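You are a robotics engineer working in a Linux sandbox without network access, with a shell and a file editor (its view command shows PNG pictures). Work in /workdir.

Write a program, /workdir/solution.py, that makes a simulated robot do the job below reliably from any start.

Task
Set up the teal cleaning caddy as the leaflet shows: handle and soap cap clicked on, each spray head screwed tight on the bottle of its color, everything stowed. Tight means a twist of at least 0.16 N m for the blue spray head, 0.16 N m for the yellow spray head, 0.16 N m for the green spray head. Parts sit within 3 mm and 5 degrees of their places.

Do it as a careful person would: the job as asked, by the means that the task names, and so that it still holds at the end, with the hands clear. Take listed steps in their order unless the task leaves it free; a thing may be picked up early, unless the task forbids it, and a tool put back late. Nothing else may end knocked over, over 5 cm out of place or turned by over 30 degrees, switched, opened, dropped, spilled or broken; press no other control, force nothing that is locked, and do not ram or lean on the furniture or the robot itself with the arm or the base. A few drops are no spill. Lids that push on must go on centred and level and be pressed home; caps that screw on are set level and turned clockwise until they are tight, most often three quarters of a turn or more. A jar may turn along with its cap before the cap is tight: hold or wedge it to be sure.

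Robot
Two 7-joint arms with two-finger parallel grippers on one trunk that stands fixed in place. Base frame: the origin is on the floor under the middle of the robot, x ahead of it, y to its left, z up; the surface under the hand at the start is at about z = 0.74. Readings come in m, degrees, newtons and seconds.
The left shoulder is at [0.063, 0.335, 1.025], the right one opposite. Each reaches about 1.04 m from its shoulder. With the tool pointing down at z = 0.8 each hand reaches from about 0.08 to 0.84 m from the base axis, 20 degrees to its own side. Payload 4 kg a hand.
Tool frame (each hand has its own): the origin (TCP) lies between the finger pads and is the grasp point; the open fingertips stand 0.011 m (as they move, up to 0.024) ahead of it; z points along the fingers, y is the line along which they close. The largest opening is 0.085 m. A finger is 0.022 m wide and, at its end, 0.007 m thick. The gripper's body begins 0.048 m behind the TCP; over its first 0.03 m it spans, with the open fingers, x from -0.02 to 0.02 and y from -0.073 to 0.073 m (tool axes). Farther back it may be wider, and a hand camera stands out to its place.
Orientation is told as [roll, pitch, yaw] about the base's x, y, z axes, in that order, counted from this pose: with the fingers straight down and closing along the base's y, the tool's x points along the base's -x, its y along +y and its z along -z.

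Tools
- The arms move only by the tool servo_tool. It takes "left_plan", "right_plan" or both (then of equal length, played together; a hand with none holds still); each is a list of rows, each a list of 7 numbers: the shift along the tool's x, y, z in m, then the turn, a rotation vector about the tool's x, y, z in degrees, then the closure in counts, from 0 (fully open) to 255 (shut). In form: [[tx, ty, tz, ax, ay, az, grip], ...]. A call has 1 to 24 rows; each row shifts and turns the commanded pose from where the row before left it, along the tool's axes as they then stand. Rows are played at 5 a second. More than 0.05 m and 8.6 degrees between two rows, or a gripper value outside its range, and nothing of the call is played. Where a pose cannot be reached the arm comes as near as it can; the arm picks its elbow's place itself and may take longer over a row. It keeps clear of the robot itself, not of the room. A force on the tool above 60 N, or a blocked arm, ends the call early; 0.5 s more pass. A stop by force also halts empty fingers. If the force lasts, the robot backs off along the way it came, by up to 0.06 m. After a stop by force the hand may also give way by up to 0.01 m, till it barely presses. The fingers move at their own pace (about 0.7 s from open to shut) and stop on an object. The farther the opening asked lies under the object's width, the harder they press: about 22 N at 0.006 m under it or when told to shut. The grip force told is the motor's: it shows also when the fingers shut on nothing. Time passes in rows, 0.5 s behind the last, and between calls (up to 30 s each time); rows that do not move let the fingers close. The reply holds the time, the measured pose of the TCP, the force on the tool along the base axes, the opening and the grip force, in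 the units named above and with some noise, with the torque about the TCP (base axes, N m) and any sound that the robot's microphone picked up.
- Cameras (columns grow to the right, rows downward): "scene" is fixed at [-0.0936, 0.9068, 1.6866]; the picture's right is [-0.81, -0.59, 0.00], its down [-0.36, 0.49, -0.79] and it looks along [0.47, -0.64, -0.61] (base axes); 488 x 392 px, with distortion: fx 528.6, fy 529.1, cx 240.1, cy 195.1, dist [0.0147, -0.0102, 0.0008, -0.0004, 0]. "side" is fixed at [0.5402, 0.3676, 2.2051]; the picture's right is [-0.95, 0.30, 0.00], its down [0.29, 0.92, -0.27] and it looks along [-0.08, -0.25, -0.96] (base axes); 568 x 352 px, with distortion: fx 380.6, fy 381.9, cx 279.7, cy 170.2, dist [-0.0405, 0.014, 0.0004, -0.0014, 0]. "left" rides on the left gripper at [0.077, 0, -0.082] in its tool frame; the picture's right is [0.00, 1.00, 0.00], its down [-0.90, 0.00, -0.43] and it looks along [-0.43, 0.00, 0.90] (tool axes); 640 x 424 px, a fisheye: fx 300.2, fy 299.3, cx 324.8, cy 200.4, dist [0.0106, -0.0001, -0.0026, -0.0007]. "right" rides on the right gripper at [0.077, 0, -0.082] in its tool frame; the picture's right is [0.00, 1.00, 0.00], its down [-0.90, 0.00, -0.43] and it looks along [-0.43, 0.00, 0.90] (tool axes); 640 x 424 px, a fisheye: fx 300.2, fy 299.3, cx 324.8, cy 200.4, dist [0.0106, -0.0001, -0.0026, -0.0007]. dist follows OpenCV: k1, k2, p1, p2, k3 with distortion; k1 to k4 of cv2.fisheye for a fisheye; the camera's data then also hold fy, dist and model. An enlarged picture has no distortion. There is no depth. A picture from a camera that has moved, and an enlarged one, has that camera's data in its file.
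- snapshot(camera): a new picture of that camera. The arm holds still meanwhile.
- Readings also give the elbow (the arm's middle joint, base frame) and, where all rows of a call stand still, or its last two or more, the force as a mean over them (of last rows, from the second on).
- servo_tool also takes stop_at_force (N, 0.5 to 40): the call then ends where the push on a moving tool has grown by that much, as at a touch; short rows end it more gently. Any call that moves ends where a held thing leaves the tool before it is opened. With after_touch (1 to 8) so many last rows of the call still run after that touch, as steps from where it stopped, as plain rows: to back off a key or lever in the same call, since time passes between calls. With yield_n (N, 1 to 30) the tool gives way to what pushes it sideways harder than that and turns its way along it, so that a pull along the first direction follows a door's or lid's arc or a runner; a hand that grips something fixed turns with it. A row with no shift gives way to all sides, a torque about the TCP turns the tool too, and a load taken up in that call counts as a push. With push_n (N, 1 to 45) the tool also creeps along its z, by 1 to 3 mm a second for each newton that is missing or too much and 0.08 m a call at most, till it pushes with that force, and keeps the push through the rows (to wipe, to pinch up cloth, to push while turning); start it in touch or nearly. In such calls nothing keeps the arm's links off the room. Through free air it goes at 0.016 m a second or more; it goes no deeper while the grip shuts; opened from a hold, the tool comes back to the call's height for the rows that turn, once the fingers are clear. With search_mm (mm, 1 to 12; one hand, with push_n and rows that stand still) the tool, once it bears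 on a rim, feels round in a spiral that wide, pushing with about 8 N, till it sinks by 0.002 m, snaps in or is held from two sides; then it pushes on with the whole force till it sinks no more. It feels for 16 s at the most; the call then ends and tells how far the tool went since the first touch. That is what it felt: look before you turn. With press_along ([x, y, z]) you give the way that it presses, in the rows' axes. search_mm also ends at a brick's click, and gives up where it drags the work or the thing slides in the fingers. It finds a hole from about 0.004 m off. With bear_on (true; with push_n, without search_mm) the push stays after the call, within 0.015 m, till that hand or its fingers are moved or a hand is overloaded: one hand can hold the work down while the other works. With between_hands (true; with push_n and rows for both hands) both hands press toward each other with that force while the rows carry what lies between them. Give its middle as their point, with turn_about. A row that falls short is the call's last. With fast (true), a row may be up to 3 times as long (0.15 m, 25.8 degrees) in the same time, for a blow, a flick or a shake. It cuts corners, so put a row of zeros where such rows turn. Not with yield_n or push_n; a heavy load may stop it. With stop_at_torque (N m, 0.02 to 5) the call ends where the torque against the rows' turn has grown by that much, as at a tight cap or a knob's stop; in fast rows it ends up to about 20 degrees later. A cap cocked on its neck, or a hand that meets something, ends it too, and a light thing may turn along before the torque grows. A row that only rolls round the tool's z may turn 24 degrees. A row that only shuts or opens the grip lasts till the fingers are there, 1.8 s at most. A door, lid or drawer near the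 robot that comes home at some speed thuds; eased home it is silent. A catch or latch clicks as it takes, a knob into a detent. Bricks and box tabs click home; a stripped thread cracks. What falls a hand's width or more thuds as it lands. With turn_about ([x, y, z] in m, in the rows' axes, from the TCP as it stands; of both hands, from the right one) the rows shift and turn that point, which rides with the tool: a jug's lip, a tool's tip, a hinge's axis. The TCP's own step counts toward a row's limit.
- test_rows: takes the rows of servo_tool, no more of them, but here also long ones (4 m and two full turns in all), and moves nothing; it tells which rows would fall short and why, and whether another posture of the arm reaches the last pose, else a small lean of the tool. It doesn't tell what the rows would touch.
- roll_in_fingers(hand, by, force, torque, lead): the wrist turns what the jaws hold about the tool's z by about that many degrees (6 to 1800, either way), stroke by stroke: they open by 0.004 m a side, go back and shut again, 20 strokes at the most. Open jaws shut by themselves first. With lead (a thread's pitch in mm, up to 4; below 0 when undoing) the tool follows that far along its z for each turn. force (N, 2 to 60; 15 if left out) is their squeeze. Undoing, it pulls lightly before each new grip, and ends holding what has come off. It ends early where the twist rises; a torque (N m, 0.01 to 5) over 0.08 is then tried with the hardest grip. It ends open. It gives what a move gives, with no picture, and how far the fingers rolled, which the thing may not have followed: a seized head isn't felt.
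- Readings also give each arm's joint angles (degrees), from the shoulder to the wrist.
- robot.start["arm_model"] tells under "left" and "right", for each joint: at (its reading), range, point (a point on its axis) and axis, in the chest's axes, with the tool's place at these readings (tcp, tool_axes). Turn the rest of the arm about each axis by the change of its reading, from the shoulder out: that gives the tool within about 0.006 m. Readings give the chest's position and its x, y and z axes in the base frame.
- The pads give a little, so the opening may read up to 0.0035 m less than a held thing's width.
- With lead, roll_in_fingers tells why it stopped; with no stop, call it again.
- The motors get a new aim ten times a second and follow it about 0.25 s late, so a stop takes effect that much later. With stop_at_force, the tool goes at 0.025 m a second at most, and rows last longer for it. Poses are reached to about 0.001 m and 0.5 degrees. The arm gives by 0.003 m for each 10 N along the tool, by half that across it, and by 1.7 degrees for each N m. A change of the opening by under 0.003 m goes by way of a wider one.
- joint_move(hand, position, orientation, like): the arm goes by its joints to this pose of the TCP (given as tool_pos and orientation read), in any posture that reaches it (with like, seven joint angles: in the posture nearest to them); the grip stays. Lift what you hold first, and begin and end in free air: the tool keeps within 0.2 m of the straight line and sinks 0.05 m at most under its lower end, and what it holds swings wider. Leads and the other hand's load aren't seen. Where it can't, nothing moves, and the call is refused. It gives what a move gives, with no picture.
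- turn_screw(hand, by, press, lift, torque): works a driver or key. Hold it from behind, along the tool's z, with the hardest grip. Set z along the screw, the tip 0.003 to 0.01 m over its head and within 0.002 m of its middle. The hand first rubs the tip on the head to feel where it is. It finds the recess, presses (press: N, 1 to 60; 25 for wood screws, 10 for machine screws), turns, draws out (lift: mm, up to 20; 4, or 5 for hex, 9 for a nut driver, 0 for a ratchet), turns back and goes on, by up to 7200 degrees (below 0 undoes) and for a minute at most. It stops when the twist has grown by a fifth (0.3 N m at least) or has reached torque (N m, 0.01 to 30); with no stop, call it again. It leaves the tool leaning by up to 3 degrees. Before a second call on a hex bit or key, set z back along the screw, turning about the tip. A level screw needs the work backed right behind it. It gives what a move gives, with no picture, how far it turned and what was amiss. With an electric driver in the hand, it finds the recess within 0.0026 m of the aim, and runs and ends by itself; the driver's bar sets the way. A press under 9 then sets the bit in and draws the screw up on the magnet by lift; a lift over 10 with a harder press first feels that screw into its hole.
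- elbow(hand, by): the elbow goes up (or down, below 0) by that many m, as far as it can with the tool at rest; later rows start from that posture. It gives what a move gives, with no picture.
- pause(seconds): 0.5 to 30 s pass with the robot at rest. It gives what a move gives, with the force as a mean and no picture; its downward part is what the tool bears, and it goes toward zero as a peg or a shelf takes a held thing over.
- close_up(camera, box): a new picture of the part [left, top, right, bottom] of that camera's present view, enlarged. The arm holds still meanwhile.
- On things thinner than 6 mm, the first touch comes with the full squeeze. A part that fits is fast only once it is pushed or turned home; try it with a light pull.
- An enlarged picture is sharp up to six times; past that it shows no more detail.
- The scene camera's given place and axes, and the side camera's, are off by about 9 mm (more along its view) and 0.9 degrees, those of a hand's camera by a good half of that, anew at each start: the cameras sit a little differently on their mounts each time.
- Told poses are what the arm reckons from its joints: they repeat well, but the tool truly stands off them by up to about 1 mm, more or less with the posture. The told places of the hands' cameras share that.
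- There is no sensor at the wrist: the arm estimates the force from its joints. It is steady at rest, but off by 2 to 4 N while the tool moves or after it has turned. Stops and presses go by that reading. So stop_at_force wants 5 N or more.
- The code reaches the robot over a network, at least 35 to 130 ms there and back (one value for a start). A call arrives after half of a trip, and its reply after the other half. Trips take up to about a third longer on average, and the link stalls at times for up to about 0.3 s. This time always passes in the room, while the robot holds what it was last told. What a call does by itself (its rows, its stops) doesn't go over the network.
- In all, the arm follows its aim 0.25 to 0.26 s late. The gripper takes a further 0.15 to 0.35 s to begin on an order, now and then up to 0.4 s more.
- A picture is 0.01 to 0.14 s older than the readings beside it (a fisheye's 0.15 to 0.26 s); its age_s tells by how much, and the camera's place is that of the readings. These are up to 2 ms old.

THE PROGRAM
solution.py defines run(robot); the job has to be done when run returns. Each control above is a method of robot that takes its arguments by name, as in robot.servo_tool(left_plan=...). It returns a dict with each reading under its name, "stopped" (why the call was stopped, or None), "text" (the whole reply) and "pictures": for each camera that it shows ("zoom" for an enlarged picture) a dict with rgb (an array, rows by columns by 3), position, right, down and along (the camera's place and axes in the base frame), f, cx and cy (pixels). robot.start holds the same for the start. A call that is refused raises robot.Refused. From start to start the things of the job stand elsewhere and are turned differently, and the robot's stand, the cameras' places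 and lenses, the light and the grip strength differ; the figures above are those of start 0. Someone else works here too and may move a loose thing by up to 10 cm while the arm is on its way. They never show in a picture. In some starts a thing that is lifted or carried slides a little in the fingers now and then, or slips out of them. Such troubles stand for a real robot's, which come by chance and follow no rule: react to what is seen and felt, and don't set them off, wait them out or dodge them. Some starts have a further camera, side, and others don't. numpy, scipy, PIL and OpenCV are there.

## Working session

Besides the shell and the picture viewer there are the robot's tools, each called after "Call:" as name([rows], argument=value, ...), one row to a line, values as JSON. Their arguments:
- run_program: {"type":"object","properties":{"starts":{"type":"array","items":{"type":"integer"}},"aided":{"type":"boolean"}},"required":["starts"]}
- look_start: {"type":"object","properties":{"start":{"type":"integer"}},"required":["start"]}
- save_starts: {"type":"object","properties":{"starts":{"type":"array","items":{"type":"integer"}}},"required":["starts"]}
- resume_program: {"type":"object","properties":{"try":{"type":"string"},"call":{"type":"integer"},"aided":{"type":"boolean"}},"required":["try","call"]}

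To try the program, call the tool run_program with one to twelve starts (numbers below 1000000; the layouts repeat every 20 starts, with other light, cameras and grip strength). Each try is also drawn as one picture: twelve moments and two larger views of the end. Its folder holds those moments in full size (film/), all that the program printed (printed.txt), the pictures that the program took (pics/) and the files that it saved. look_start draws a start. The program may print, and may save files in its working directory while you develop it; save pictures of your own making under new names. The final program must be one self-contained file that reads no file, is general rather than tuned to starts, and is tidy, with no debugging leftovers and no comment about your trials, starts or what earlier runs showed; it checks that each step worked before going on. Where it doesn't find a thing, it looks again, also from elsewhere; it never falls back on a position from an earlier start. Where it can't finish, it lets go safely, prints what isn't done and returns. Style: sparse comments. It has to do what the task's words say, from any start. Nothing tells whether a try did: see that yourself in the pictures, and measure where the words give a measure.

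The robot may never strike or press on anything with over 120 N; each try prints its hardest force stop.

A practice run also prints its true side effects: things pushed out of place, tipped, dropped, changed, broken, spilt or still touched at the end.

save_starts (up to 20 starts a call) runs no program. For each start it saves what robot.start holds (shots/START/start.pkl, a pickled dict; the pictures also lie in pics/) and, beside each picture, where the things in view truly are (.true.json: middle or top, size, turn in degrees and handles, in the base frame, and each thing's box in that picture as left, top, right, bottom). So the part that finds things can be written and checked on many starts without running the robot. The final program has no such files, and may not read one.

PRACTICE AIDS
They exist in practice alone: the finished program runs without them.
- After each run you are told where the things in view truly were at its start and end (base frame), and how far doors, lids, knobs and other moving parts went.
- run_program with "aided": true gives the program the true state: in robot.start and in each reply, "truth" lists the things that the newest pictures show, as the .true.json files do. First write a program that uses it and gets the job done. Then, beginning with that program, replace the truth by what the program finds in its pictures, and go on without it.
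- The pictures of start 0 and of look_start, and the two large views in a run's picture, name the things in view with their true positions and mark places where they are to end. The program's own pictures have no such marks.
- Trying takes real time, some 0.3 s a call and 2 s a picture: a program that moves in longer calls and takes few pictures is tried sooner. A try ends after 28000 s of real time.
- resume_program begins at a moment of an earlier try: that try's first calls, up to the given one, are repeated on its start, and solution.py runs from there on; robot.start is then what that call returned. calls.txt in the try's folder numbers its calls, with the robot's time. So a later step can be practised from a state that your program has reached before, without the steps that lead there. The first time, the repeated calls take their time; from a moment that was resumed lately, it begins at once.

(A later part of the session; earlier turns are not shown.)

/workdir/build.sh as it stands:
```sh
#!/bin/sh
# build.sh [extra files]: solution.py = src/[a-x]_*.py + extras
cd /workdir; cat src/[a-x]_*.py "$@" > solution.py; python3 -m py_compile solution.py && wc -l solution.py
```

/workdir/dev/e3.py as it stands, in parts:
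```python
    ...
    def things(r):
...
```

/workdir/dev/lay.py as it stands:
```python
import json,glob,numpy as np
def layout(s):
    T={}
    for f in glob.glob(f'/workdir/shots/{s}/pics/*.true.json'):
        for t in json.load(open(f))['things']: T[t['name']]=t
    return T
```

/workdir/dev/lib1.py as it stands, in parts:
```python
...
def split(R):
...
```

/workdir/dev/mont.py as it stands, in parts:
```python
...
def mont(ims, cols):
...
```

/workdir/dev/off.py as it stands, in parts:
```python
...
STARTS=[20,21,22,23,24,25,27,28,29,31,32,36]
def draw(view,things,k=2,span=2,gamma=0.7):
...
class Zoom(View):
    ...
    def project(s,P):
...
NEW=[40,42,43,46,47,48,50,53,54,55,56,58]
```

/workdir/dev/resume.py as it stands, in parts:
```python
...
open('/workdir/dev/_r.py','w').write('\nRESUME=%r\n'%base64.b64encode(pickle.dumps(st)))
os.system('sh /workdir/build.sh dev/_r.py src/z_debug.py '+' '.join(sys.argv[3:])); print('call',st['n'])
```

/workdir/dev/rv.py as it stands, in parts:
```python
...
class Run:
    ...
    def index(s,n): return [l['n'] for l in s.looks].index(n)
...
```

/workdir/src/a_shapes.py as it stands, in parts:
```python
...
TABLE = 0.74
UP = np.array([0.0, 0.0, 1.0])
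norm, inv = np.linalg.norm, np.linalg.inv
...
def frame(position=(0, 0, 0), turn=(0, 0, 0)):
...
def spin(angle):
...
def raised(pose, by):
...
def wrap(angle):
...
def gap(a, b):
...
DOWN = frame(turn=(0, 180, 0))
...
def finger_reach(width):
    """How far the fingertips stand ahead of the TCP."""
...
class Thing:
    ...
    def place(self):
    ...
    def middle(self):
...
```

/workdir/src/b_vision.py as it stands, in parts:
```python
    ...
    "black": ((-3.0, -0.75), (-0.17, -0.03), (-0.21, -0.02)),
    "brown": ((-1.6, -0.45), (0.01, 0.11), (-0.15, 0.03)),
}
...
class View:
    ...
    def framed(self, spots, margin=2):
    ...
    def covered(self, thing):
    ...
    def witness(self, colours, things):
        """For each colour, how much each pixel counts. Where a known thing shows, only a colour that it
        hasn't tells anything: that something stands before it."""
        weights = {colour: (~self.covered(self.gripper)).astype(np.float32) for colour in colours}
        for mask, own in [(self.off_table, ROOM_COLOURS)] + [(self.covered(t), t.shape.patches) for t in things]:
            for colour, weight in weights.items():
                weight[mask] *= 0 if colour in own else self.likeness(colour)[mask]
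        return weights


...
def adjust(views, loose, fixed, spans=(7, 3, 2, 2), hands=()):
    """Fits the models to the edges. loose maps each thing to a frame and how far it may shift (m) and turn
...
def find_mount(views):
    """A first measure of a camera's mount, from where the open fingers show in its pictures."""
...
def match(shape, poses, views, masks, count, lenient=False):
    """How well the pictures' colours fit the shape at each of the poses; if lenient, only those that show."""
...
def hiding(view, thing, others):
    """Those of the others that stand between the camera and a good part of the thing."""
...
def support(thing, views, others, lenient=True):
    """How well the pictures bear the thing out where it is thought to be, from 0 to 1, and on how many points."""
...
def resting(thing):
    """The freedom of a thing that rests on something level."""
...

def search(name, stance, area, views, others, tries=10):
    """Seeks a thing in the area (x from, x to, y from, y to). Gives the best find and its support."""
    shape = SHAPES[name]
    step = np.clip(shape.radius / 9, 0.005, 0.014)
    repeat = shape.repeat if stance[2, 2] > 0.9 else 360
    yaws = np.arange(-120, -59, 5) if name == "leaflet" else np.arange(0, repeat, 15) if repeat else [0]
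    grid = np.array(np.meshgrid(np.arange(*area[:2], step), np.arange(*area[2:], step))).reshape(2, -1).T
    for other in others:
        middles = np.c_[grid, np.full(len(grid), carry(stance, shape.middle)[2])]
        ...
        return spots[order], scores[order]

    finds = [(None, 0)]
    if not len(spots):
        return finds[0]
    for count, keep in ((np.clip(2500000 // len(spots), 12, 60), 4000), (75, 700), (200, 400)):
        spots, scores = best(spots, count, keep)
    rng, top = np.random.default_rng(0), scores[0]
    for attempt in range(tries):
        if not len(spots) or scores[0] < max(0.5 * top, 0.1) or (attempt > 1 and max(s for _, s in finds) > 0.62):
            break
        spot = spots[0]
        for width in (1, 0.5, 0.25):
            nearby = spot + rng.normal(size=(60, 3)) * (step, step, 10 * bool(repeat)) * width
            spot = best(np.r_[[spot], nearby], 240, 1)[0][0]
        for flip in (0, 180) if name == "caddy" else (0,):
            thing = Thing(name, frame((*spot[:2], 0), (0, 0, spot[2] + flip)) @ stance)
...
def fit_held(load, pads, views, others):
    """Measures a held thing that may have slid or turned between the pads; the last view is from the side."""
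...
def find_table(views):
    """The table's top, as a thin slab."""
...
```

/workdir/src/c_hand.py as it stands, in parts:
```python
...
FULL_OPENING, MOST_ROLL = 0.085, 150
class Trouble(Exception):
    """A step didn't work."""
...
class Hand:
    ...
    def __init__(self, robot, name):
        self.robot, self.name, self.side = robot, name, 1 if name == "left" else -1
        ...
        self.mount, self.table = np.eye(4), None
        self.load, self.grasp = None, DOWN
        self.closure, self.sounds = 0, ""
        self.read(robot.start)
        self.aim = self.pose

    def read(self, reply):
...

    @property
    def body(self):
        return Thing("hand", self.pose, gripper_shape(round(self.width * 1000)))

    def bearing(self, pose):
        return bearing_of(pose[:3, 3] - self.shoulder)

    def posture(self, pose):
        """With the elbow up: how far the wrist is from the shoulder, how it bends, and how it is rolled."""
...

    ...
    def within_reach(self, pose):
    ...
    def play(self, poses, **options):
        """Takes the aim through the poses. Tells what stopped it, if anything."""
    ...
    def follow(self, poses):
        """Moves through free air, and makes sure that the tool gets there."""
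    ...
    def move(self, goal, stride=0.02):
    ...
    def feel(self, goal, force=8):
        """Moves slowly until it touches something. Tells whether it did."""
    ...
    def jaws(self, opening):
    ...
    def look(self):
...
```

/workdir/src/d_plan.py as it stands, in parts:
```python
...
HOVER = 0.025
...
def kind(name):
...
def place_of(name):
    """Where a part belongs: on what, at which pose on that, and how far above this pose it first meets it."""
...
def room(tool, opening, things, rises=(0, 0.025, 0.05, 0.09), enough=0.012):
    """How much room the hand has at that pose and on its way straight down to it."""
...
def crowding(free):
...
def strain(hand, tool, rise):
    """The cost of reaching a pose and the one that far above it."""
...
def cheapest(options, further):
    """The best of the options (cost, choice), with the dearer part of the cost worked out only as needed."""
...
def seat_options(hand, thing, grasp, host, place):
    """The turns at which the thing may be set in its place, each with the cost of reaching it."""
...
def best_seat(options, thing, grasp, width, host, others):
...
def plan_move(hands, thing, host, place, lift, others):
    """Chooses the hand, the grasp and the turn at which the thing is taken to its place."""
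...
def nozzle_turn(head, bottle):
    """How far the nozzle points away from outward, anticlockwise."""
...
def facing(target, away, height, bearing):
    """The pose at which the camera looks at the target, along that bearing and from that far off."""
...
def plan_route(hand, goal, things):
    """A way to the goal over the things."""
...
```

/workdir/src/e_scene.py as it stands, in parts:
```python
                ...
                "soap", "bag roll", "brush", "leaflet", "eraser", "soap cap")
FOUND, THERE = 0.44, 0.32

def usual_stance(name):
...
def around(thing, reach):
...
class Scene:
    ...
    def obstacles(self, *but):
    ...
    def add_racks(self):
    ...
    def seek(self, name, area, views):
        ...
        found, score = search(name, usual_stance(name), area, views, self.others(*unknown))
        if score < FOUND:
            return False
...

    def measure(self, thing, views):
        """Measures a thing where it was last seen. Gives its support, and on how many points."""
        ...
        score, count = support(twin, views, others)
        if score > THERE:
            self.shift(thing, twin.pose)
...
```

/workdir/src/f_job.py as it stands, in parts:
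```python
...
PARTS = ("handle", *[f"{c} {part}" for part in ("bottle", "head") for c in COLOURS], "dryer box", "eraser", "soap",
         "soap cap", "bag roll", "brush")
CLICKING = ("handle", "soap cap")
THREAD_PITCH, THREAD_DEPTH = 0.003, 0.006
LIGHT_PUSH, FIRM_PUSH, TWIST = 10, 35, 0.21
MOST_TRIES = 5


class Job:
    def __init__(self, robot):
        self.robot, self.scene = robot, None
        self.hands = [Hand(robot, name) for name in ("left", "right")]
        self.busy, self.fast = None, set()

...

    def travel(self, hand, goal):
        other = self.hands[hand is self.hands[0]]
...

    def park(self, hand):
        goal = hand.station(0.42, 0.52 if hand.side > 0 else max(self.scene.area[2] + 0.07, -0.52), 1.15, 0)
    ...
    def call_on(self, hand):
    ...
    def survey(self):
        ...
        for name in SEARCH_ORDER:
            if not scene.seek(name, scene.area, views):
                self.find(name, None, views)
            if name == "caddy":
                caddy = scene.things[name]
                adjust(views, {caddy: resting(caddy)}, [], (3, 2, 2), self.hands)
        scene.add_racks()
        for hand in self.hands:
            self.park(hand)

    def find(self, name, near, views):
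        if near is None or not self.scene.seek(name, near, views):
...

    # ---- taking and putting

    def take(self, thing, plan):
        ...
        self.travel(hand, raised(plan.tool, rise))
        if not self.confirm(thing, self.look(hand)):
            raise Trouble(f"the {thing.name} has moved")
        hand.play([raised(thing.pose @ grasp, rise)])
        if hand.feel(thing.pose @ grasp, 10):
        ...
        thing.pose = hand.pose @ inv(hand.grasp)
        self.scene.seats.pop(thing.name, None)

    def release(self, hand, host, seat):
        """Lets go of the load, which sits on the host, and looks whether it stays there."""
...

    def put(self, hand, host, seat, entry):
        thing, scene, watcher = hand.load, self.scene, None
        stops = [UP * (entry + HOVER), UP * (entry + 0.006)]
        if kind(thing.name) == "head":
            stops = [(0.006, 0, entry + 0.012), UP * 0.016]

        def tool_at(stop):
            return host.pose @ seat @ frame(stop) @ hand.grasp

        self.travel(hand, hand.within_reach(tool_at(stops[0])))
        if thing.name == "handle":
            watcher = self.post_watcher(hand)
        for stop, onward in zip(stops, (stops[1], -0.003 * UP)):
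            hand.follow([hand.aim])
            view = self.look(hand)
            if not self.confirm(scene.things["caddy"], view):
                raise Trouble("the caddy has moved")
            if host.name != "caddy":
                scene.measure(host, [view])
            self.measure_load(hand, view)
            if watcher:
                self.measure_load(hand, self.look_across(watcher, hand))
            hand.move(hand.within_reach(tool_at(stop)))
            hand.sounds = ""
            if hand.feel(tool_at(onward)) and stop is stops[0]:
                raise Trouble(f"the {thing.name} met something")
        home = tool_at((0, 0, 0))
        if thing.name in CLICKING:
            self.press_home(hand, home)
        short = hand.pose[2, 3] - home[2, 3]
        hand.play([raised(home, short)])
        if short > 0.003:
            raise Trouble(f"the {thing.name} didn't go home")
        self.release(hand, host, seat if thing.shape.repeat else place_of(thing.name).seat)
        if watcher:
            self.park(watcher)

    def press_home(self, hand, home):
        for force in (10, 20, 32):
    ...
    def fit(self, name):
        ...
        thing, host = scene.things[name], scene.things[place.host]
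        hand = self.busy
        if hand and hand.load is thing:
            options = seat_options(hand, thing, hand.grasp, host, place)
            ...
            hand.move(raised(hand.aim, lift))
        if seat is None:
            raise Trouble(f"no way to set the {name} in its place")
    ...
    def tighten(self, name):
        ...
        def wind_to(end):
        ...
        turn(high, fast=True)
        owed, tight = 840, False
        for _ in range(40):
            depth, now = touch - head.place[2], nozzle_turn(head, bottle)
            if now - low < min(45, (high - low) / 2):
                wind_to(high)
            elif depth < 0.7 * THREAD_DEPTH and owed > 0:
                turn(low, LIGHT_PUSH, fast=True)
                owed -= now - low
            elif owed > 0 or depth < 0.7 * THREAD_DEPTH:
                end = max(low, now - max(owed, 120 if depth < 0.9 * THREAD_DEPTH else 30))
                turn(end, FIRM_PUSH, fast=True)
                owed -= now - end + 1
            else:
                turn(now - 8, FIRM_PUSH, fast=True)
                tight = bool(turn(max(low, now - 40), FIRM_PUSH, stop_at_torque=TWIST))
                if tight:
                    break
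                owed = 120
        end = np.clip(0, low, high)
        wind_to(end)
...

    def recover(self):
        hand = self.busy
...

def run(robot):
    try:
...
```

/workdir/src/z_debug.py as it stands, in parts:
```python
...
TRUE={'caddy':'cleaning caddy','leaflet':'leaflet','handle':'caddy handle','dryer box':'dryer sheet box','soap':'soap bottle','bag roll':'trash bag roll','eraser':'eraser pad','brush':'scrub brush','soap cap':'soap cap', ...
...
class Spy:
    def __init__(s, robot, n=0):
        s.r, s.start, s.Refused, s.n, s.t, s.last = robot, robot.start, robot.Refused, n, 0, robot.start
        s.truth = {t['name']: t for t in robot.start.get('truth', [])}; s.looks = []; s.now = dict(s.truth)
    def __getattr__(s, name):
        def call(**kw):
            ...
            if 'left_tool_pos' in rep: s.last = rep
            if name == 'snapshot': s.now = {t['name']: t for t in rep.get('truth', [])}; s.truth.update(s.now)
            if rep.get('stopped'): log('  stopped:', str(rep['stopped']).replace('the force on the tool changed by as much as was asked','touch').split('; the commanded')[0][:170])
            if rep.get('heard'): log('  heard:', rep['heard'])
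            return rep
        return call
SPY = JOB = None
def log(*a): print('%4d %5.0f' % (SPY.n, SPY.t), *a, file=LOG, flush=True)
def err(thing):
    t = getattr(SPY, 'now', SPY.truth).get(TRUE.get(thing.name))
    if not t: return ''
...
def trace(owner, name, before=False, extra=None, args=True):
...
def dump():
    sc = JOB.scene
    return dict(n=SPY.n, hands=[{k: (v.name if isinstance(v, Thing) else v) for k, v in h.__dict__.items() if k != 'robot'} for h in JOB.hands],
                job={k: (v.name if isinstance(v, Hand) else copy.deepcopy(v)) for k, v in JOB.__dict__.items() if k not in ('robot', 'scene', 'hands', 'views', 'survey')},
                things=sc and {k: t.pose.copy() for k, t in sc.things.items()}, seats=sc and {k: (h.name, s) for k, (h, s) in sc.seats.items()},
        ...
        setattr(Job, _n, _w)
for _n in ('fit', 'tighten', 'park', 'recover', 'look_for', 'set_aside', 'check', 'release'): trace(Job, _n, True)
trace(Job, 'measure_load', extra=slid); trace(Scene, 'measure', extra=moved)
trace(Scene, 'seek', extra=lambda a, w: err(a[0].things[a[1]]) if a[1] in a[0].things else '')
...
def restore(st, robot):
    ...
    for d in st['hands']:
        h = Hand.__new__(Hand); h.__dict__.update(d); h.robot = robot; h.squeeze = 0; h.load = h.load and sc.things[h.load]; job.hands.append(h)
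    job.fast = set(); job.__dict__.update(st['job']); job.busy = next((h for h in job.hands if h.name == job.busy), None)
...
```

```bash
cd /workdir && export OMP_NUM_THREADS=1 OPENBLAS_NUM_THREADS=1 && python3 - <<'E'
s=open('src/f_job.py').read()
def swap(start,end,new):
    global s
    a=s.index(start); b=s.index(end,a); s=s[:a]+new+s[b:]
s=s.replace("LIGHT_PUSH, FIRM_PUSH, TWIST = 10, 35, 0.21\nMOST_TRIES = 5","LIGHT_PUSH, FIRM_PUSH, TWIST = 10, 40, 0.2\nMOST_TRIES = 4")
s=s.replace("self.busy, self.fast = None, set()","self.busy, self.fast, self.faint = None, set(), set()")
swap("    def travel(","    def park(",'''    def partner(self, hand):
        return self.hands[hand is self.hands[0]]

    def travel(self, hand, goal):
        hand.follow(plan_route(hand, goal, self.scene.obstacles(hand.load) + [self.partner(hand).body]))

''')
s=s.replace('''            if not scene.seek(name, scene.area, views):
                self.find(name, None, views)
''','''            if not scene.seek(name, scene.area, views):
                raise Trouble(f"the {name} isn't to be seen")
''')
swap("    def find(self","    # ---- taking",'''    def look_around(self, target, count):
        """Yields views of a spot from different sides, taken by a hand that is free."""
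        taken = []
        for _ in range(count):
            options = []
            for hand, away, bearing in itertools.product(self.hands, (0.16, 0.26, 0.4, 0.55), range(0, 360, 15)):
                tool = facing(target, away, 1.14, bearing)
                alike = sum(max(0, 1 - abs(wrap(bearing - other)) / 80) for other in taken)
                cost = strain(hand, tool, 0) + 3 * away + 4 * alike + 0.7 * (hand is not self.busy) + 4 * bool(hand.load)
                options.append((cost, (hand, tool, bearing)))
            _, (hand, tool, bearing) = cheapest(
                options, lambda choice: (crowding(room(choice[1], FULL_OPENING, self.scene.obstacles(), (0,), 0.05) - 0.038), choice))
            self.call_on(hand)
            self.travel(hand, tool)
            taken.append(bearing)
            yield self.look(hand)

    def find(self, thing):
        """Seeks a thing that isn't where it was: nearby first, then all over the table."""
        scene, before, views = self.scene, thing.pose, []
        for view in self.look_around(np.r_[thing.place[:2], TABLE + 0.05], 4):
            views.append(view)
            if len(views) > 1 and scene.seek(thing.name, around(thing, 0.14), views):
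                if gap(before, thing.pose)[0] < 0.003:
                    self.faint.add(thing.name)
                return
        for y in (-0.35, 0, 0.35):
            views += self.look_around(np.array([0.55, y, TABLE]), 2)
        if not scene.seek(thing.name, scene.area, views):
            raise Trouble(f"the {thing.name} isn't to be seen")

    def confirm(self, thing, view):
        """Measures a thing, and makes sure that it is about where it was thought to be."""
        before, least = thing.pose, THERE.get(thing.name, 0.3) * (0.6 if thing.name in self.faint else 1)
        if self.scene.measure(thing, [view], least)[0] < least:
            raise Missing(thing)
        shift, turn = gap(before, thing.pose)
        if shift > 0.008 or turn > 6:
            raise Trouble(f"the {thing.name} has moved")

    def inspect(self, hand):
        """Shows the load to the other hand's camera, and measures how it sits in the fingers."""
        watcher, load = self.partner(hand), hand.load
        upright = frame((0.48, 0.05 * hand.side, 0.96 - load.shape.corners[:, 2].min()))
        tools = [upright @ spin(turn) @ hand.grasp for turn in range(0, 360, 5)]
        self.call_on(hand)
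        self.travel(hand, min(tools, key=lambda tool: strain(hand, tool, 0) - 8 * abs(tool[1, 1])))
        self.travel(watcher, watcher.within_reach(facing(load.middle, 0.32, load.middle[2] + 0.1, 90 * hand.side)))
        own, across, fingers = self.look(hand), watcher.look(), hand.body
        self.park(watcher)
        adjust([across], {fingers: (hand.pose, (0.0015,) * 3 + (0.01,) * 3)}, [load], (4, 2, 2))
        across.tool = hand.pose @ inv(fingers.pose) @ across.tool
        pose, score = fit_held(load, hand.pads, [own, across], [hand.body])
        if score > 0.25:
            load.pose, hand.grasp, hand.held = pose, inv(pose) @ hand.pose, own
        return score

''')
s=s.replace('''        if not self.confirm(thing, self.look(hand)):
            raise Trouble(f"the {thing.name} has moved")
''','''        self.confirm(thing, self.look(hand))
''')
s=s.replace('''        self.scene.seats.pop(thing.name, None)

''','''        self.scene.seats.pop(thing.name, None)

''')
swap("    def put(self","    def press_home",'''    def put(self, hand, host, seat, entry):
        thing, scene = hand.load, self.scene
        stops = [UP * (entry + HOVER), UP * (entry + 0.006)]
        if kind(thing.name) == "head":
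            stops = [(0.006, 0, entry + 0.012), UP * 0.016]

        def tool_at(stop):
            return host.pose @ seat @ frame(stop) @ hand.grasp

        self.call_on(hand)
        self.travel(hand, hand.within_reach(tool_at(stops[0])))
        for stop, onward in zip(stops, (stops[1], -0.003 * UP)):
            hand.follow([hand.aim])
            view = self.look(hand)
            self.confirm(scene.things["caddy"], view)
            if host.name != "caddy":
                scene.measure(host, [view])
            self.check_load(hand, view)
            hand.move(hand.within_reach(tool_at(stop)))
            hand.sounds = ""
            if hand.feel(tool_at(onward)) and stop is stops[0]:
                raise Trouble(f"the {thing.name} met something")
        home = tool_at((0, 0, 0))
        if thing.name in CLICKING:
            self.press_home(hand, home)
        short = hand.pose[2, 3] - home[2, 3]
        hand.play([raised(home, short)])
        if short > 0.003:
            raise Trouble(f"the {thing.name} didn't go home")
        self.release(hand, host, seat if thing.shape.repeat else place_of(thing.name).seat)

    def check_load(self, hand, view):
        if hand.lost_load():
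            raise Trouble(f"the {hand.load.name} slipped out")

''')
swap("        hand = self.busy\n        if hand and hand.load is thing:","        if seat is None:",'''        hand = next((hand for hand in self.hands if hand.load is thing), None)
        if not hand:
            lift = {"head": 0.108, "handle": 0.04}.get(kind(name), 0.02)
            _, plan = plan_move(self.hands, thing, host, place, lift, scene.obstacles(thing))
            if not plan:
                raise Trouble(f"no way to take the {name} to its place")
            self.take(thing, plan)
            hand, seat = plan.hand, plan.seat
            hand.held = self.look(hand)
            hand.move(raised(hand.aim, lift))
            if name != "handle" and not ALWAYS:
                return self.put(hand, host, seat, place.entry)
        self.check_load(hand, None)
        self.inspect(hand)
        options = seat_options(hand, thing, hand.grasp, host, place)
        _, seat = best_seat(options, thing, hand.grasp, hand.width, host, scene.obstacles(thing))
''')
swap("        owed, tight = 840, False","        end = np.clip(0, low, high)",'''        owed, tight = 840, False
        for _ in range(30):
            depth, now = touch - head.place[2], nozzle_turn(head, bottle)
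            if now - low < min(45, (high - low) / 2):
                wind_to(high)
            elif owed > 0:
                end = max(low, now - max(owed, 30))
                turn(end, LIGHT_PUSH if owed > 400 and depth < THREAD_DEPTH / 2 else FIRM_PUSH, fast=True)
                owed -= now - end + 1
            else:
                wind_to(min(high, low + 60))
                now = nozzle_turn(head, bottle)
                tight = turn(max(low, now - 40), FIRM_PUSH, stop_at_torque=TWIST) and depth > 0.8 * THREAD_DEPTH
                if tight:
                    break
                owed = 180
''')
swap("    def recover(self)","def run(robot)",'''    def recover(self, trouble):
        hand = self.busy
        if hand:
            dropped = hand.load if hand.load and hand.lost_load() else None
            if dropped:
                hand.load, hand.grasp = None, DOWN
                trouble = Missing(dropped)
            if not hand.load and hand.squeeze > 3:
                hand.jaws(hand.width + 0.012)
            hand.aim = hand.pose
            hand.move(hand.within_reach(raised(hand.pose, 0.07)))
        if isinstance(trouble, Missing):
            self.find(trouble.thing)

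    def steps_left(self):
        for name in PARTS:
            if name not in self.scene.seats:
                yield self.fit, name
            elif kind(name) == "head" and name not in self.fast:
                yield self.tighten, name

    def run(self):
        self.survey()
        tries = collections.Counter()

        def open_to(step):
            host = place_of(step[1]).host
            return tries[step] < MOST_TRIES and (host == "caddy" or host in self.scene.seats)

        while step := next(filter(open_to, self.steps_left()), None):
            tries[step] += 1
            try:
                step[0](step[1])
            except Trouble as trouble:
                try:
                    self.recover(trouble)
                except Trouble:
                    tries[step] = MOST_TRIES
                if tries[step] == MOST_TRIES and any(hand.load for hand in self.hands):
                    break
        self.park(self.busy)


''')
s=s.replace('''class Job:
''','''ALWAYS = True


class Missing(Trouble):
    def __init__(self, thing):
        super().__init__(f"the {thing.name} isn't where it was")
        self.thing = thing


class Job:
''')
open('src/f_job.py','w').write(s)

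s=open('src/e_scene.py').read()
s=s.replace("FOUND, THERE = 0.44, 0.32",'FOUND, THERE = 0.4, {"caddy": 0.42}')
s=s.replace("def measure(self, thing, views):","def measure(self, thing, views, least=0.4):").replace("if score > THERE:","if score >= least:")
open('src/e_scene.py','w').write(s)

s=open('src/c_hand.py').read()
s=s.replace("self.load, self.grasp = None, DOWN\n","self.load, self.grasp, self.held = None, DOWN, None\n")
s=s.replace('''    def bearing(self, pose):''','''    @property
    def pads(self):
        return self.pose @ frame(UP * (finger_reach(self.width) - 0.008))

    def lost_load(self):
        return self.width < 0.003 or self.squeeze < 2

    def bearing(self, pose):''')
open('src/c_hand.py','w').write(s)

s=open('src/z_debug.py').read()
s=s.replace("trace(Job, 'measure_load', extra=slid)","trace(Job, 'inspect', extra=slid); trace(Job, 'check_load', extra=lambda a, w: err(a[1].load))").replace("'look_for'","'find'")
s=s.replace("            if name == 'snapshot': s.now = {t['name']: t for t in rep.get('truth', [])}; s.truth.update(s.now)\n",'''            if name == 'snapshot':
                s.now = {t['name']: t for t in rep.get('truth', [])}
                held = [TRUE[h.load.name] for h in JOB.hands if h.load]
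                for k, t in s.now.items():
                    o = s.truth.get(k)
                    if o and k not in held and k not in s.held and (norm(np.subtract(o['centre'], t['centre'])) > 0.004 or abs(o['tilt'] - t['tilt']) > 4):
                        log('  TRUTH', k, 'moved', 1000 * np.subtract(t['centre'], o['centre']), 'yaw', round(wrap(t['yaw'] - o['yaw'])), 'tilt', t['tilt'])
                s.truth.update(s.now); s.held = held
''').replace("s.looks = [];","s.looks = []; s.held = [];")
s=s.replace("if k not in ('robot', 'scene', 'hands', 'views', 'survey')","if k not in ('robot', 'scene', 'hands', 'views', 'survey')").replace("if k != 'robot'}","if k not in ('robot', 'held')}")
s=s.replace("h.squeeze = 0;","h.held = None;")
open('src/z_debug.py','w').write(s)
E
cd dev; sed -i 's/ORDER=\[/ORDER=[/' t8.py; (python3 t8.py 20 21 22 23 24 25 27 28 29 31 32 36 > /tmp/t8a.txt &) ; python3 t8.py 40 42 43 46 47 48 50 53 54 55 56 58 > /tmp/t8b.txt; sleep 20; cat /tmp/t8a.txt /tmp/t8b.txt | cut -c1-260
```

```text
Still running in the background as job /tmp/bash_jobs.1000/9c469ed835af (pid 5257).
```

```bash
cd /workdir; cat /tmp/bash_jobs.1000/9c469ed835af/stderr | tail -5; python3 - <<'E'
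import re,collections
D=collections.defaultdict(list)
for l in open('/tmp/t8a.txt').readlines()+open('/tmp/t8b.txt').readlines():
    s=l.split()[0]
    for i,m in enumerate(re.finditer(r'([a-z]{3})( \*\*\S+ \S+)? (\.\d\d)/(\.\d\d)',l)):
        D[(i,m[1])].append((float(m[3]),float(m[4]),s,m[2] or ''))
for k,v in D.items(): print(k[1],len(v),'low',[(a,s) for a,b,s,x in sorted(v)[:3]],'rival',[(b,s) for a,b,s,x in sorted(v,key=lambda x:-x[1])[:2]],[(s,x) for a,b,s,x in v if x])
E
cut -d' ' -f2 /tmp/t8a.txt | tr '\n' ' '
```

```text
cca 24 low [(0.41, '40'), (0.43, '24'), (0.47, '28')] rival [(0.55, '32'), (0.54, '42')] []
hha 24 low [(0.51, '25'), (0.54, '36'), (0.55, '56')] rival [(0.33, '31'), (0.28, '20')] []
bhe 24 low [(0.5, '32'), (0.58, '47'), (0.59, '27')] rival [(0.32, '42'), (0.3, '32')] []
yhe 24 low [(0.51, '47'), (0.52, '32'), (0.56, '27')] rival [(0.27, '31'), (0.27, '47')] []
ghe 24 low [(0.59, '27'), (0.6, '40'), (0.61, '46')] rival [(0.4, '28'), (0.37, '25')] []
bbo 24 low [(0.45, '46'), (0.53, '24'), (0.53, '42')] rival [(0.27, '23'), (0.22, '36')] []
ybo 24 low [(0.47, '24'), (0.48, '32'), (0.49, '47')] rival [(0.21, '48'), (0.18, '21')] []
gbo 24 low [(0.5, '47'), (0.53, '43'), (0.53, '46')] rival [(0.19, '54'), (0.17, '47')] []
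dbo 24 low [(0.52, '25'), (0.56, '56'), (0.56, '58')] rival [(0.37, '31'), (0.35, '36')] []
sso 24 low [(0.59, '54'), (0.62, '53'), (0.64, '20')] rival [(0.0, '20'), (0.0, '21')] []
bro 24 low [(0.48, '40'), (0.52, '20'), (0.55, '46')] rival [(0.2, '25'), (0.18, '20')] []
bbr 24 low [(0.6, '29'), (0.61, '42'), (0.63, '22')] rival [(0.38, '36'), (0.31, '48')] []
lle 24 low [(0.59, '27'), (0.66, '48'), (0.67, '46')] rival [(0.44, '27'), (0.43, '42')] []
eer 24 low [(0.61, '42'), (0.62, '27'), (0.63, '43')] rival [(0.58, '36'), (0.44, '22')] [('36', ' **4mm 34d')]
sca 24 low [(0.41, '58'), (0.41, '28'), (0.56, '23')] rival [(0.5, '21'), (0.46, '36')] [('28', ' **382mm 0d'), ('58', ' **321mm 0d')]
51s 49s 44s 51s 53s 54s 55s 54s 56s 54s 44s 45s 
```

```bash
cd /workdir/dev; export OMP_NUM_THREADS=1 OPENBLAS_NUM_THREADS=1; cat > t14.py <<'E'
from off import *
np.set_printoptions(linewidth=200,suppress=True,precision=3)
ims=[]
for s,n in [a.split(':') for a in sys.argv[1:]]:
    V,T,H=load(int(s)); hands=list(H.values()); n=[k for k in T if k.endswith(n)][0]
    for h in hands: find_mount([v for v in V if v.hand is h])
    tb=find_table(V); [setattr(v,"off_table",~v.covered(tb)) for v in V]; c=tb.shape.corners; area=(c[:,0].min(),c[:,0].max(),c[:,1].min(),c[:,1].max())
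    adjust(V,{T['caddy']:resting(T['caddy'])},[],(3,2,2),hands)
    O=[t for k,t in T.items() if k not in(n,'stand','holder')]; t=T[n]; adjust(V,{t:resting(t)},O,(3,2,2))
    print(s,n,t.place,support(t,V,O,False),np.array(support.parts),match(t.shape,t.pose[None],V,[v.witness(t.shape.patches,O) for v in V],240))
    search(n,frame((0,0,TABLE)),area,V,O); print([(a.place[:2],round(b,2)) for a,b in search.all])
    for v in V:
        u=v.project(t.middle[None])[0].astype(int); im=np.pad(draw(v,[t],k=2),((100,100),(100,100),(0,0)))
        ims.append(im[2*u[1]+20:2*u[1]+180,2*u[0]+20:2*u[0]+180] if v.framed(u[None])[0] else np.zeros((160,160,3),np.uint8))
    ims+=[np.zeros((160,160,3),np.uint8)]*(-len(ims)%8)
cv2.imwrite('t.png',mont(ims,8))
E
python3 t14.py 28:cap 58:cap 36:eraser
```

```text
28 soap cap [ 0.765 -0.478  0.74 ] (np.float64(0.5301010208762217), 41) [0.522 0.538] [0.529]
[(array([ 0.513, -0.414]), np.float64(0.4)), (array([ 0.592, -0.44 ]), np.float64(0.25)), (array([ 0.578, -0.158]), np.float64(0.36)), (array([ 0.513, -0.414]), np.float64(0.4)), (array([ 0.763, -0.095]), np.float64(0.42)), (array([ 0.435, -0.001]), np.float64(0.21)), (array([ 0.542, -0.282]), np.float64(0.32)), (array([ 0.746, -0.257]), np.float64(0.41)), (array([ 0.765, -0.478]), np.float64(0.53)), (array([0.436, 0.366]), np.float64(0.22))]
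58 soap cap [ 0.598 -0.614  0.74 ] (np.float64(0.5439578450923657), 47) [0.52  0.569] [0.579]
[(array([ 0.567, -0.327]), np.float64(0.35)), (array([ 0.868, -0.335]), np.float64(0.21)), (array([ 0.838, -0.333]), np.float64(0.38)), (array([ 0.847, -0.335]), np.float64(0.32)), (array([ 0.958, -0.359]), np.float64(0.34)), (array([ 0.888, -0.335]), np.float64(0.16)), (array([ 0.67, -0.3 ]), np.float64(0.4)), (array([ 0.953, -0.348]), np.float64(0.21)), (array([ 0.629, -0.433]), np.float64(0.3)), (array([ 0.959, -0.358]), np.float64(0.33))]
36 eraser [ 0.84  -0.219  0.74 ] (np.float64(0.694027273704485), 107) [0.548 0.879] [0.875]
[(array([ 0.837, -0.216]), np.float64(0.64)), (array([ 0.841, -0.218]), np.float64(0.68))]
```

View /workdir/dev/t.png

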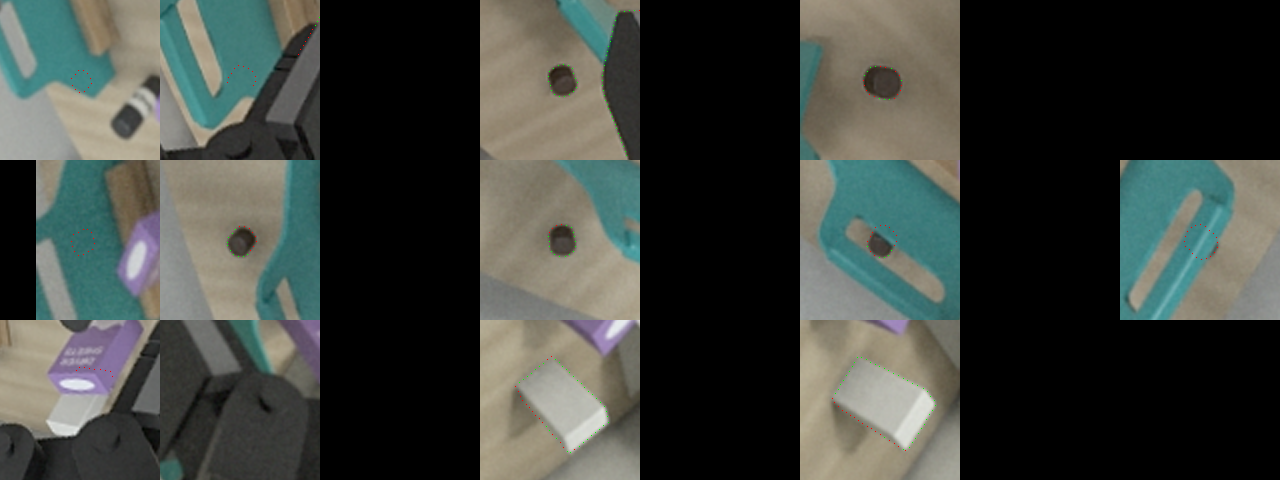

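```bash
cd /workdir; export OMP_NUM_THREADS=1 OPENBLAS_NUM_THREADS=1; python3 - <<'E'
s=open('src/b_vision.py').read()
s=s.replace('''        hasn't tells anything: that something stands before it."""''','''        hasn't tells anything: that something stands before it. Any thing's shade may look brown."""''')
s=s.replace("0 if colour in own else","0 if colour in (*own, \"brown\") else")
s=s.replace("def search(name, stance, area, views, others, tries=10):","def search(name, stance, area, views, others):").replace("for attempt in range(tries):","for attempt in range(int(0.4 / shape.radius) + 6):")
open('src/b_vision.py','w').write(s)
s=open('src/f_job.py').read()
s=s.replace('''(3, 2, 2), self.hands)
        scene.add_racks()
''','''(3, 2, 2), self.hands)
            if name == "green head":
                scene.add_racks()
''')
open('src/f_job.py','w').write(s)
E
cd dev; cat > t15.py <<'E'
from off import *
np.set_printoptions(linewidth=200,suppress=True,precision=3)
for s in map(int,sys.argv[2:]):
    V,T,H=load(int(s)); hands=list(H.values()); n=[k for k in T if k.endswith(sys.argv[1])][0]
    for h in hands: find_mount([v for v in V if v.hand is h])
    sc=Scene(V); adjust(V,{T['caddy']:resting(T['caddy'])},[],(3,2,2),hands)
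    O=[t for k,t in T.items() if k!=n]; t0=time.time()
    t,score=search(n,usual_stance(n),sc.area,V,O); d=[norm(a.place-T[n].place)<.005 for a,b in search.all]
    print(s,'%.2f%s'%(score,'' if norm(t.place-T[n].place)<.005 else '**'),'#%d'%(d+[True]).index(True),'/%.2f'%max([b for (a,b),x in zip(search.all,d) if not x]+[0]),'%.0fs'%(time.time()-t0),end=' | ',flush=True)
E
(python3 t15.py cap 20 21 22 23 24 25 27 28 29 31 32 36 > /tmp/t8a.txt &) ; python3 t15.py cap 40 42 43 46 47 48 50 53 54 55 56 58; sleep 5; cat /tmp/t8a.txt
```

```text
40 0.67 #0 /0.34 3s | 42 0.74 #0 /0.32 3s | 43 0.71 #0 /0.33 3s | 46 0.63 #0 /0.37 3s | 47 0.76 #0 /0.34 3s | 48 0.73 #0 /0.35 3s | 50 0.74 #0 /0.38 3s | 53 0.74 #0 /0.36 3s | 54 0.57 #9 /0.38 8s | 55 0.84 #0 /0.33 3s | 56 0.68 #1 /0.36 3s | 58 0.54 #15 /0.40 8s | 20 0.74 #0 /0.33 2s | 21 0.77 #0 /0.34 3s | 22 0.71 #0 /0.23 3s | 23 0.56 #12 /0.37 6s | 24 0.76 #0 /0.33 2s | 25 0.75 #0 /0.37 3s | 27 0.76 #0 /0.36 2s | 28 0.53 #10 /0.42 7s | 29 0.77 #0 /0.40 3s | 31 0.77 #0 /0.45 3s | 32 0.70 #2 /0.41 3s | 36 0.69 #0 /0.36 3s | 
```

```bash
cd /workdir/dev; export OMP_NUM_THREADS=1 OPENBLAS_NUM_THREADS=1; cat > t16.py <<'E'
from off import *
np.set_printoptions(linewidth=200,suppress=True,precision=3); ims=[]
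for s in map(int,sys.argv[2:]):
    V,T,H=load(int(s)); hands=list(H.values()); n=[k for k in T if k.endswith(sys.argv[1])][0]
    for h in hands: find_mount([v for v in V if v.hand is h])
    sc=Scene(V); adjust(V,{T['caddy']:resting(T['caddy'])},[],(3,2,2),hands)
    O=[t for k,t in T.items() if k!=n]; search(n,usual_stance(n),sc.area,V,O)
    F=[f for f in search.all if norm(f[0].place-T[n].place)>.005]
    for t,b in [F[0],max(F,key=lambda f:f[1])]:
      support(t,V,O,False); print(s,t.place,b,np.array(support.parts))
      for v in V:
        u=v.project(t.middle[None])[0].astype(int); im=np.pad(draw(v,[t],k=2),((100,100),(100,100),(0,0)))
        ims.append(im[2*u[1]+40:2*u[1]+160,2*u[0]+40:2*u[0]+160] if v.framed(u[None])[0] else np.zeros((120,120,3),np.uint8))
      ims+=[np.zeros((120,120,3),np.uint8)]*(-len(ims)%8)
cv2.imwrite('t.png',mont(ims,8))
E
python3 t16.py cap 58 54 31
```

```text
58 [ 0.567 -0.327  0.74 ] 0.35491112761864935 [0.197 0.638]
58 [ 0.67 -0.3   0.74] 0.3997644036922224 [0.265 0.602]
54 [0.738 0.079 0.74 ] 0.25719912344288237 [0.113 0.587]
54 [ 0.459 -0.398  0.74 ] 0.37976377973953224 [0.242 0.596]
31 [ 0.788 -0.191  0.74 ] 0.4505562969568672 [0.271 0.75 ]
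31 [ 0.788 -0.191  0.74 ] 0.4505562969568672 [0.271 0.75 ]
```

View /workdir/dev/t.png

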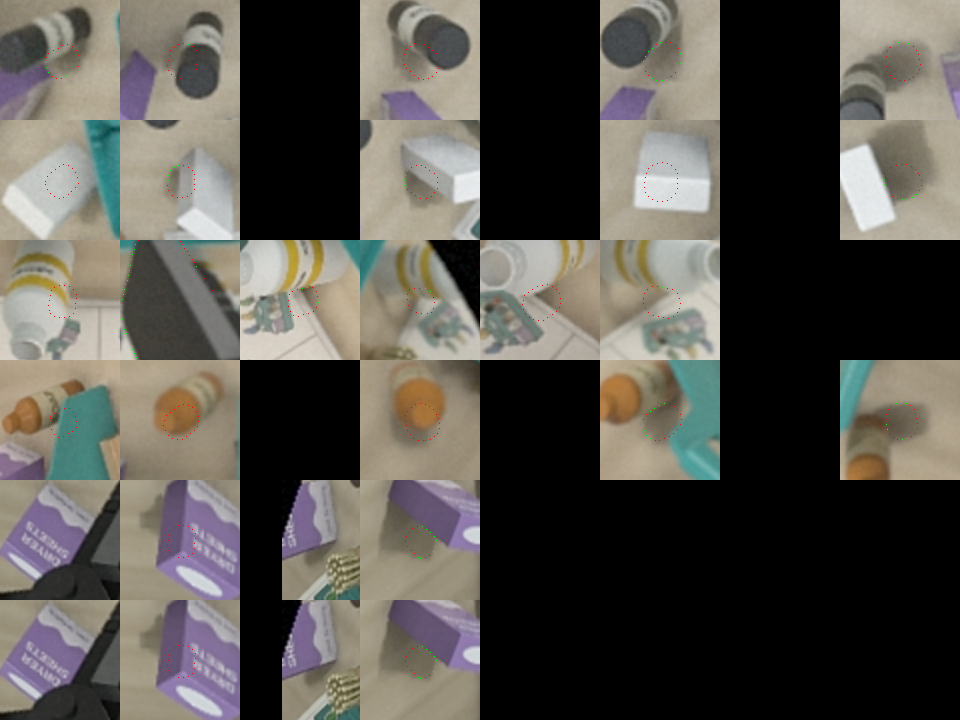

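```bash
cd /workdir/dev; export OMP_NUM_THREADS=1 OPENBLAS_NUM_THREADS=1; cat > t17.py <<'E'
from off import *
np.set_printoptions(linewidth=200,suppress=True,precision=2); A=[]
for s in STARTS+NEW:
    V,T,H=load(s); hands=list(H.values()); n='soap cap'
    for h in hands: find_mount([v for v in V if v.hand is h])
    t=T[n]; O=[x for k,x in T.items() if k!=n]; adjust(V,{t:resting(t)},O); P=[]
    for v in V:
        m=cv2.erode(v.covered(t).astype(np.uint8),np.ones((5,5),np.uint8)).astype(bool)&~v.covered(v.gripper)
        if m.sum()>10 and not hiding(v,t,O) and v.framed(v.project(t.middle[None]),10)[0]: A.append(np.median(v.tone[m],0))
A=np.array(A); print(len(A)); print(np.percentile(A,[1,5,25,50,75,95,99],axis=0).T)
E
python3 t17.py
```

```text
96
[[-1.18 -1.11 -0.98 -0.85 -0.62 -0.34 -0.19]
 [-0.03 -0.02  0.03  0.05  0.06  0.08  0.09]
 [-0.14 -0.13 -0.08 -0.03 -0.01  0.02  0.03]]
```

```bash
cd /workdir/dev; export OMP_NUM_THREADS=1 OPENBLAS_NUM_THREADS=1; sed -i 's/"brown": ((-1.6, -0.45), (0.01, 0.11), (-0.15, 0.03))/"brown": ((-1.6, -0.68), (0.02, 0.11), (-0.15, -0.01))/' ../src/b_vision.py; (python3 t15.py cap 20 21 22 23 24 25 27 28 29 31 32 36 > /tmp/t8a.txt &) ; python3 t15.py cap 40 42 43 46 47 48 50 53 54 55 56 58; sleep 5; cat /tmp/t8a.txt
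```

```text
40 0.57 #0 /0.29 5s | 42 0.48 #24 /0.26 9s | 43 0.67 #0 /0.12 3s | 46 0.62 #0 /0.24 3s | 47 0.65 #0 /0.26 3s | 48 0.72 #0 /0.18 3s | 50 0.65 #0 /0.28 3s | 53 0.64 #0 /0.00 3s | 54 0.67 #0 /0.32 3s | 55 0.73 #0 /0.27 3s | 56 0.58 #0 /0.23 6s | 58 0.62 #0 /0.20 3s | 20 0.73 #0 /0.32 2s | 21 0.71 #0 /0.20 3s | 22 0.46 #15 /0.28 7s | 23 0.62 #0 /0.25 3s | 24 0.63 #0 /0.24 4s | 25 0.63 #0 /0.00 3s | 27 0.57 #0 /0.25 4s | 28 0.62 #0 /0.24 4s | 29 0.58 #0 /0.22 7s | 31 0.68 #0 /0.29 2s | 32 0.67 #2 /0.38 3s | 36 0.61 #0 /0.37 5s | 
```

```bash
cd /workdir/dev; export OMP_NUM_THREADS=1 OPENBLAS_NUM_THREADS=1; grep -n '"brown":' ../src/b_vision.py; sed -i 's/"brown": ((-1.6, -0.68), (0.02, 0.11), (-0.15, -0.01))/"brown": ((-1.6, -0.56), (0.03, 0.11), (-0.15, -0.005))/' ../src/b_vision.py; (python3 t15.py cap 22 23 27 28 31 32 36 > /tmp/t8a.txt &) ; python3 t15.py cap 40 42 46 54 56 58 47; sleep 8; cat /tmp/t8a.txt
```

```text
23:    "brown": ((-1.6, -0.68), (0.02, 0.11), (-0.15, -0.01)),
40 0.62 #0 /0.35 3s | 42 0.58 #1 /0.25 8s | 46 0.64 #0 /0.31 3s | 54 0.65 #0 /0.00 3s | 56 0.62 #0 /0.23 3s | 58 0.61 #0 /0.30 6s | 47 0.70 #0 /0.29 3s | 22 0.54 #4 /0.32 7s | 23 0.61 #0 /0.35 6s | 27 0.62 #0 /0.20 3s | 28 0.62 #0 /0.30 7s | 31 0.71 #0 /0.32 3s | 32 0.69 #0 /0.39 3s | 36 0.63 #0 /0.33 3s | 
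```

```bash
cd /workdir; python3 - <<'E'
s=open('src/e_scene.py').read()
s=s.replace('FOUND, THERE = 0.4, {"caddy": 0.42}','FOUND, THERE = {"soap cap": 0.45}, {"caddy": 0.42}').replace("if score < FOUND:","if score < FOUND.get(name, 0.36):")
open('src/e_scene.py','w').write(s)
E
sh build.sh src/z_debug.py; python3 -m pyflakes solution.py 2>&1 | head; cat > dev/lg.sh <<'E'
#!/bin/sh
# lg.sh RUNPREFIX [pattern]: the notable lines of the logs
for d in /workdir/runs/$1*; do echo "== $(basename $d)"; grep -E "${2:-TROUBLE|TRUTH|CRASH|REFUSED|END|FIND|Error}" $d/log.txt | cut -c1-${W:-170} | sed -E 's/ +/ /g' | head -${N:-25}; done
E
chmod +x dev/lg.sh
```

```text
1626 solution.py
python3.13: No module named pyflakes
```

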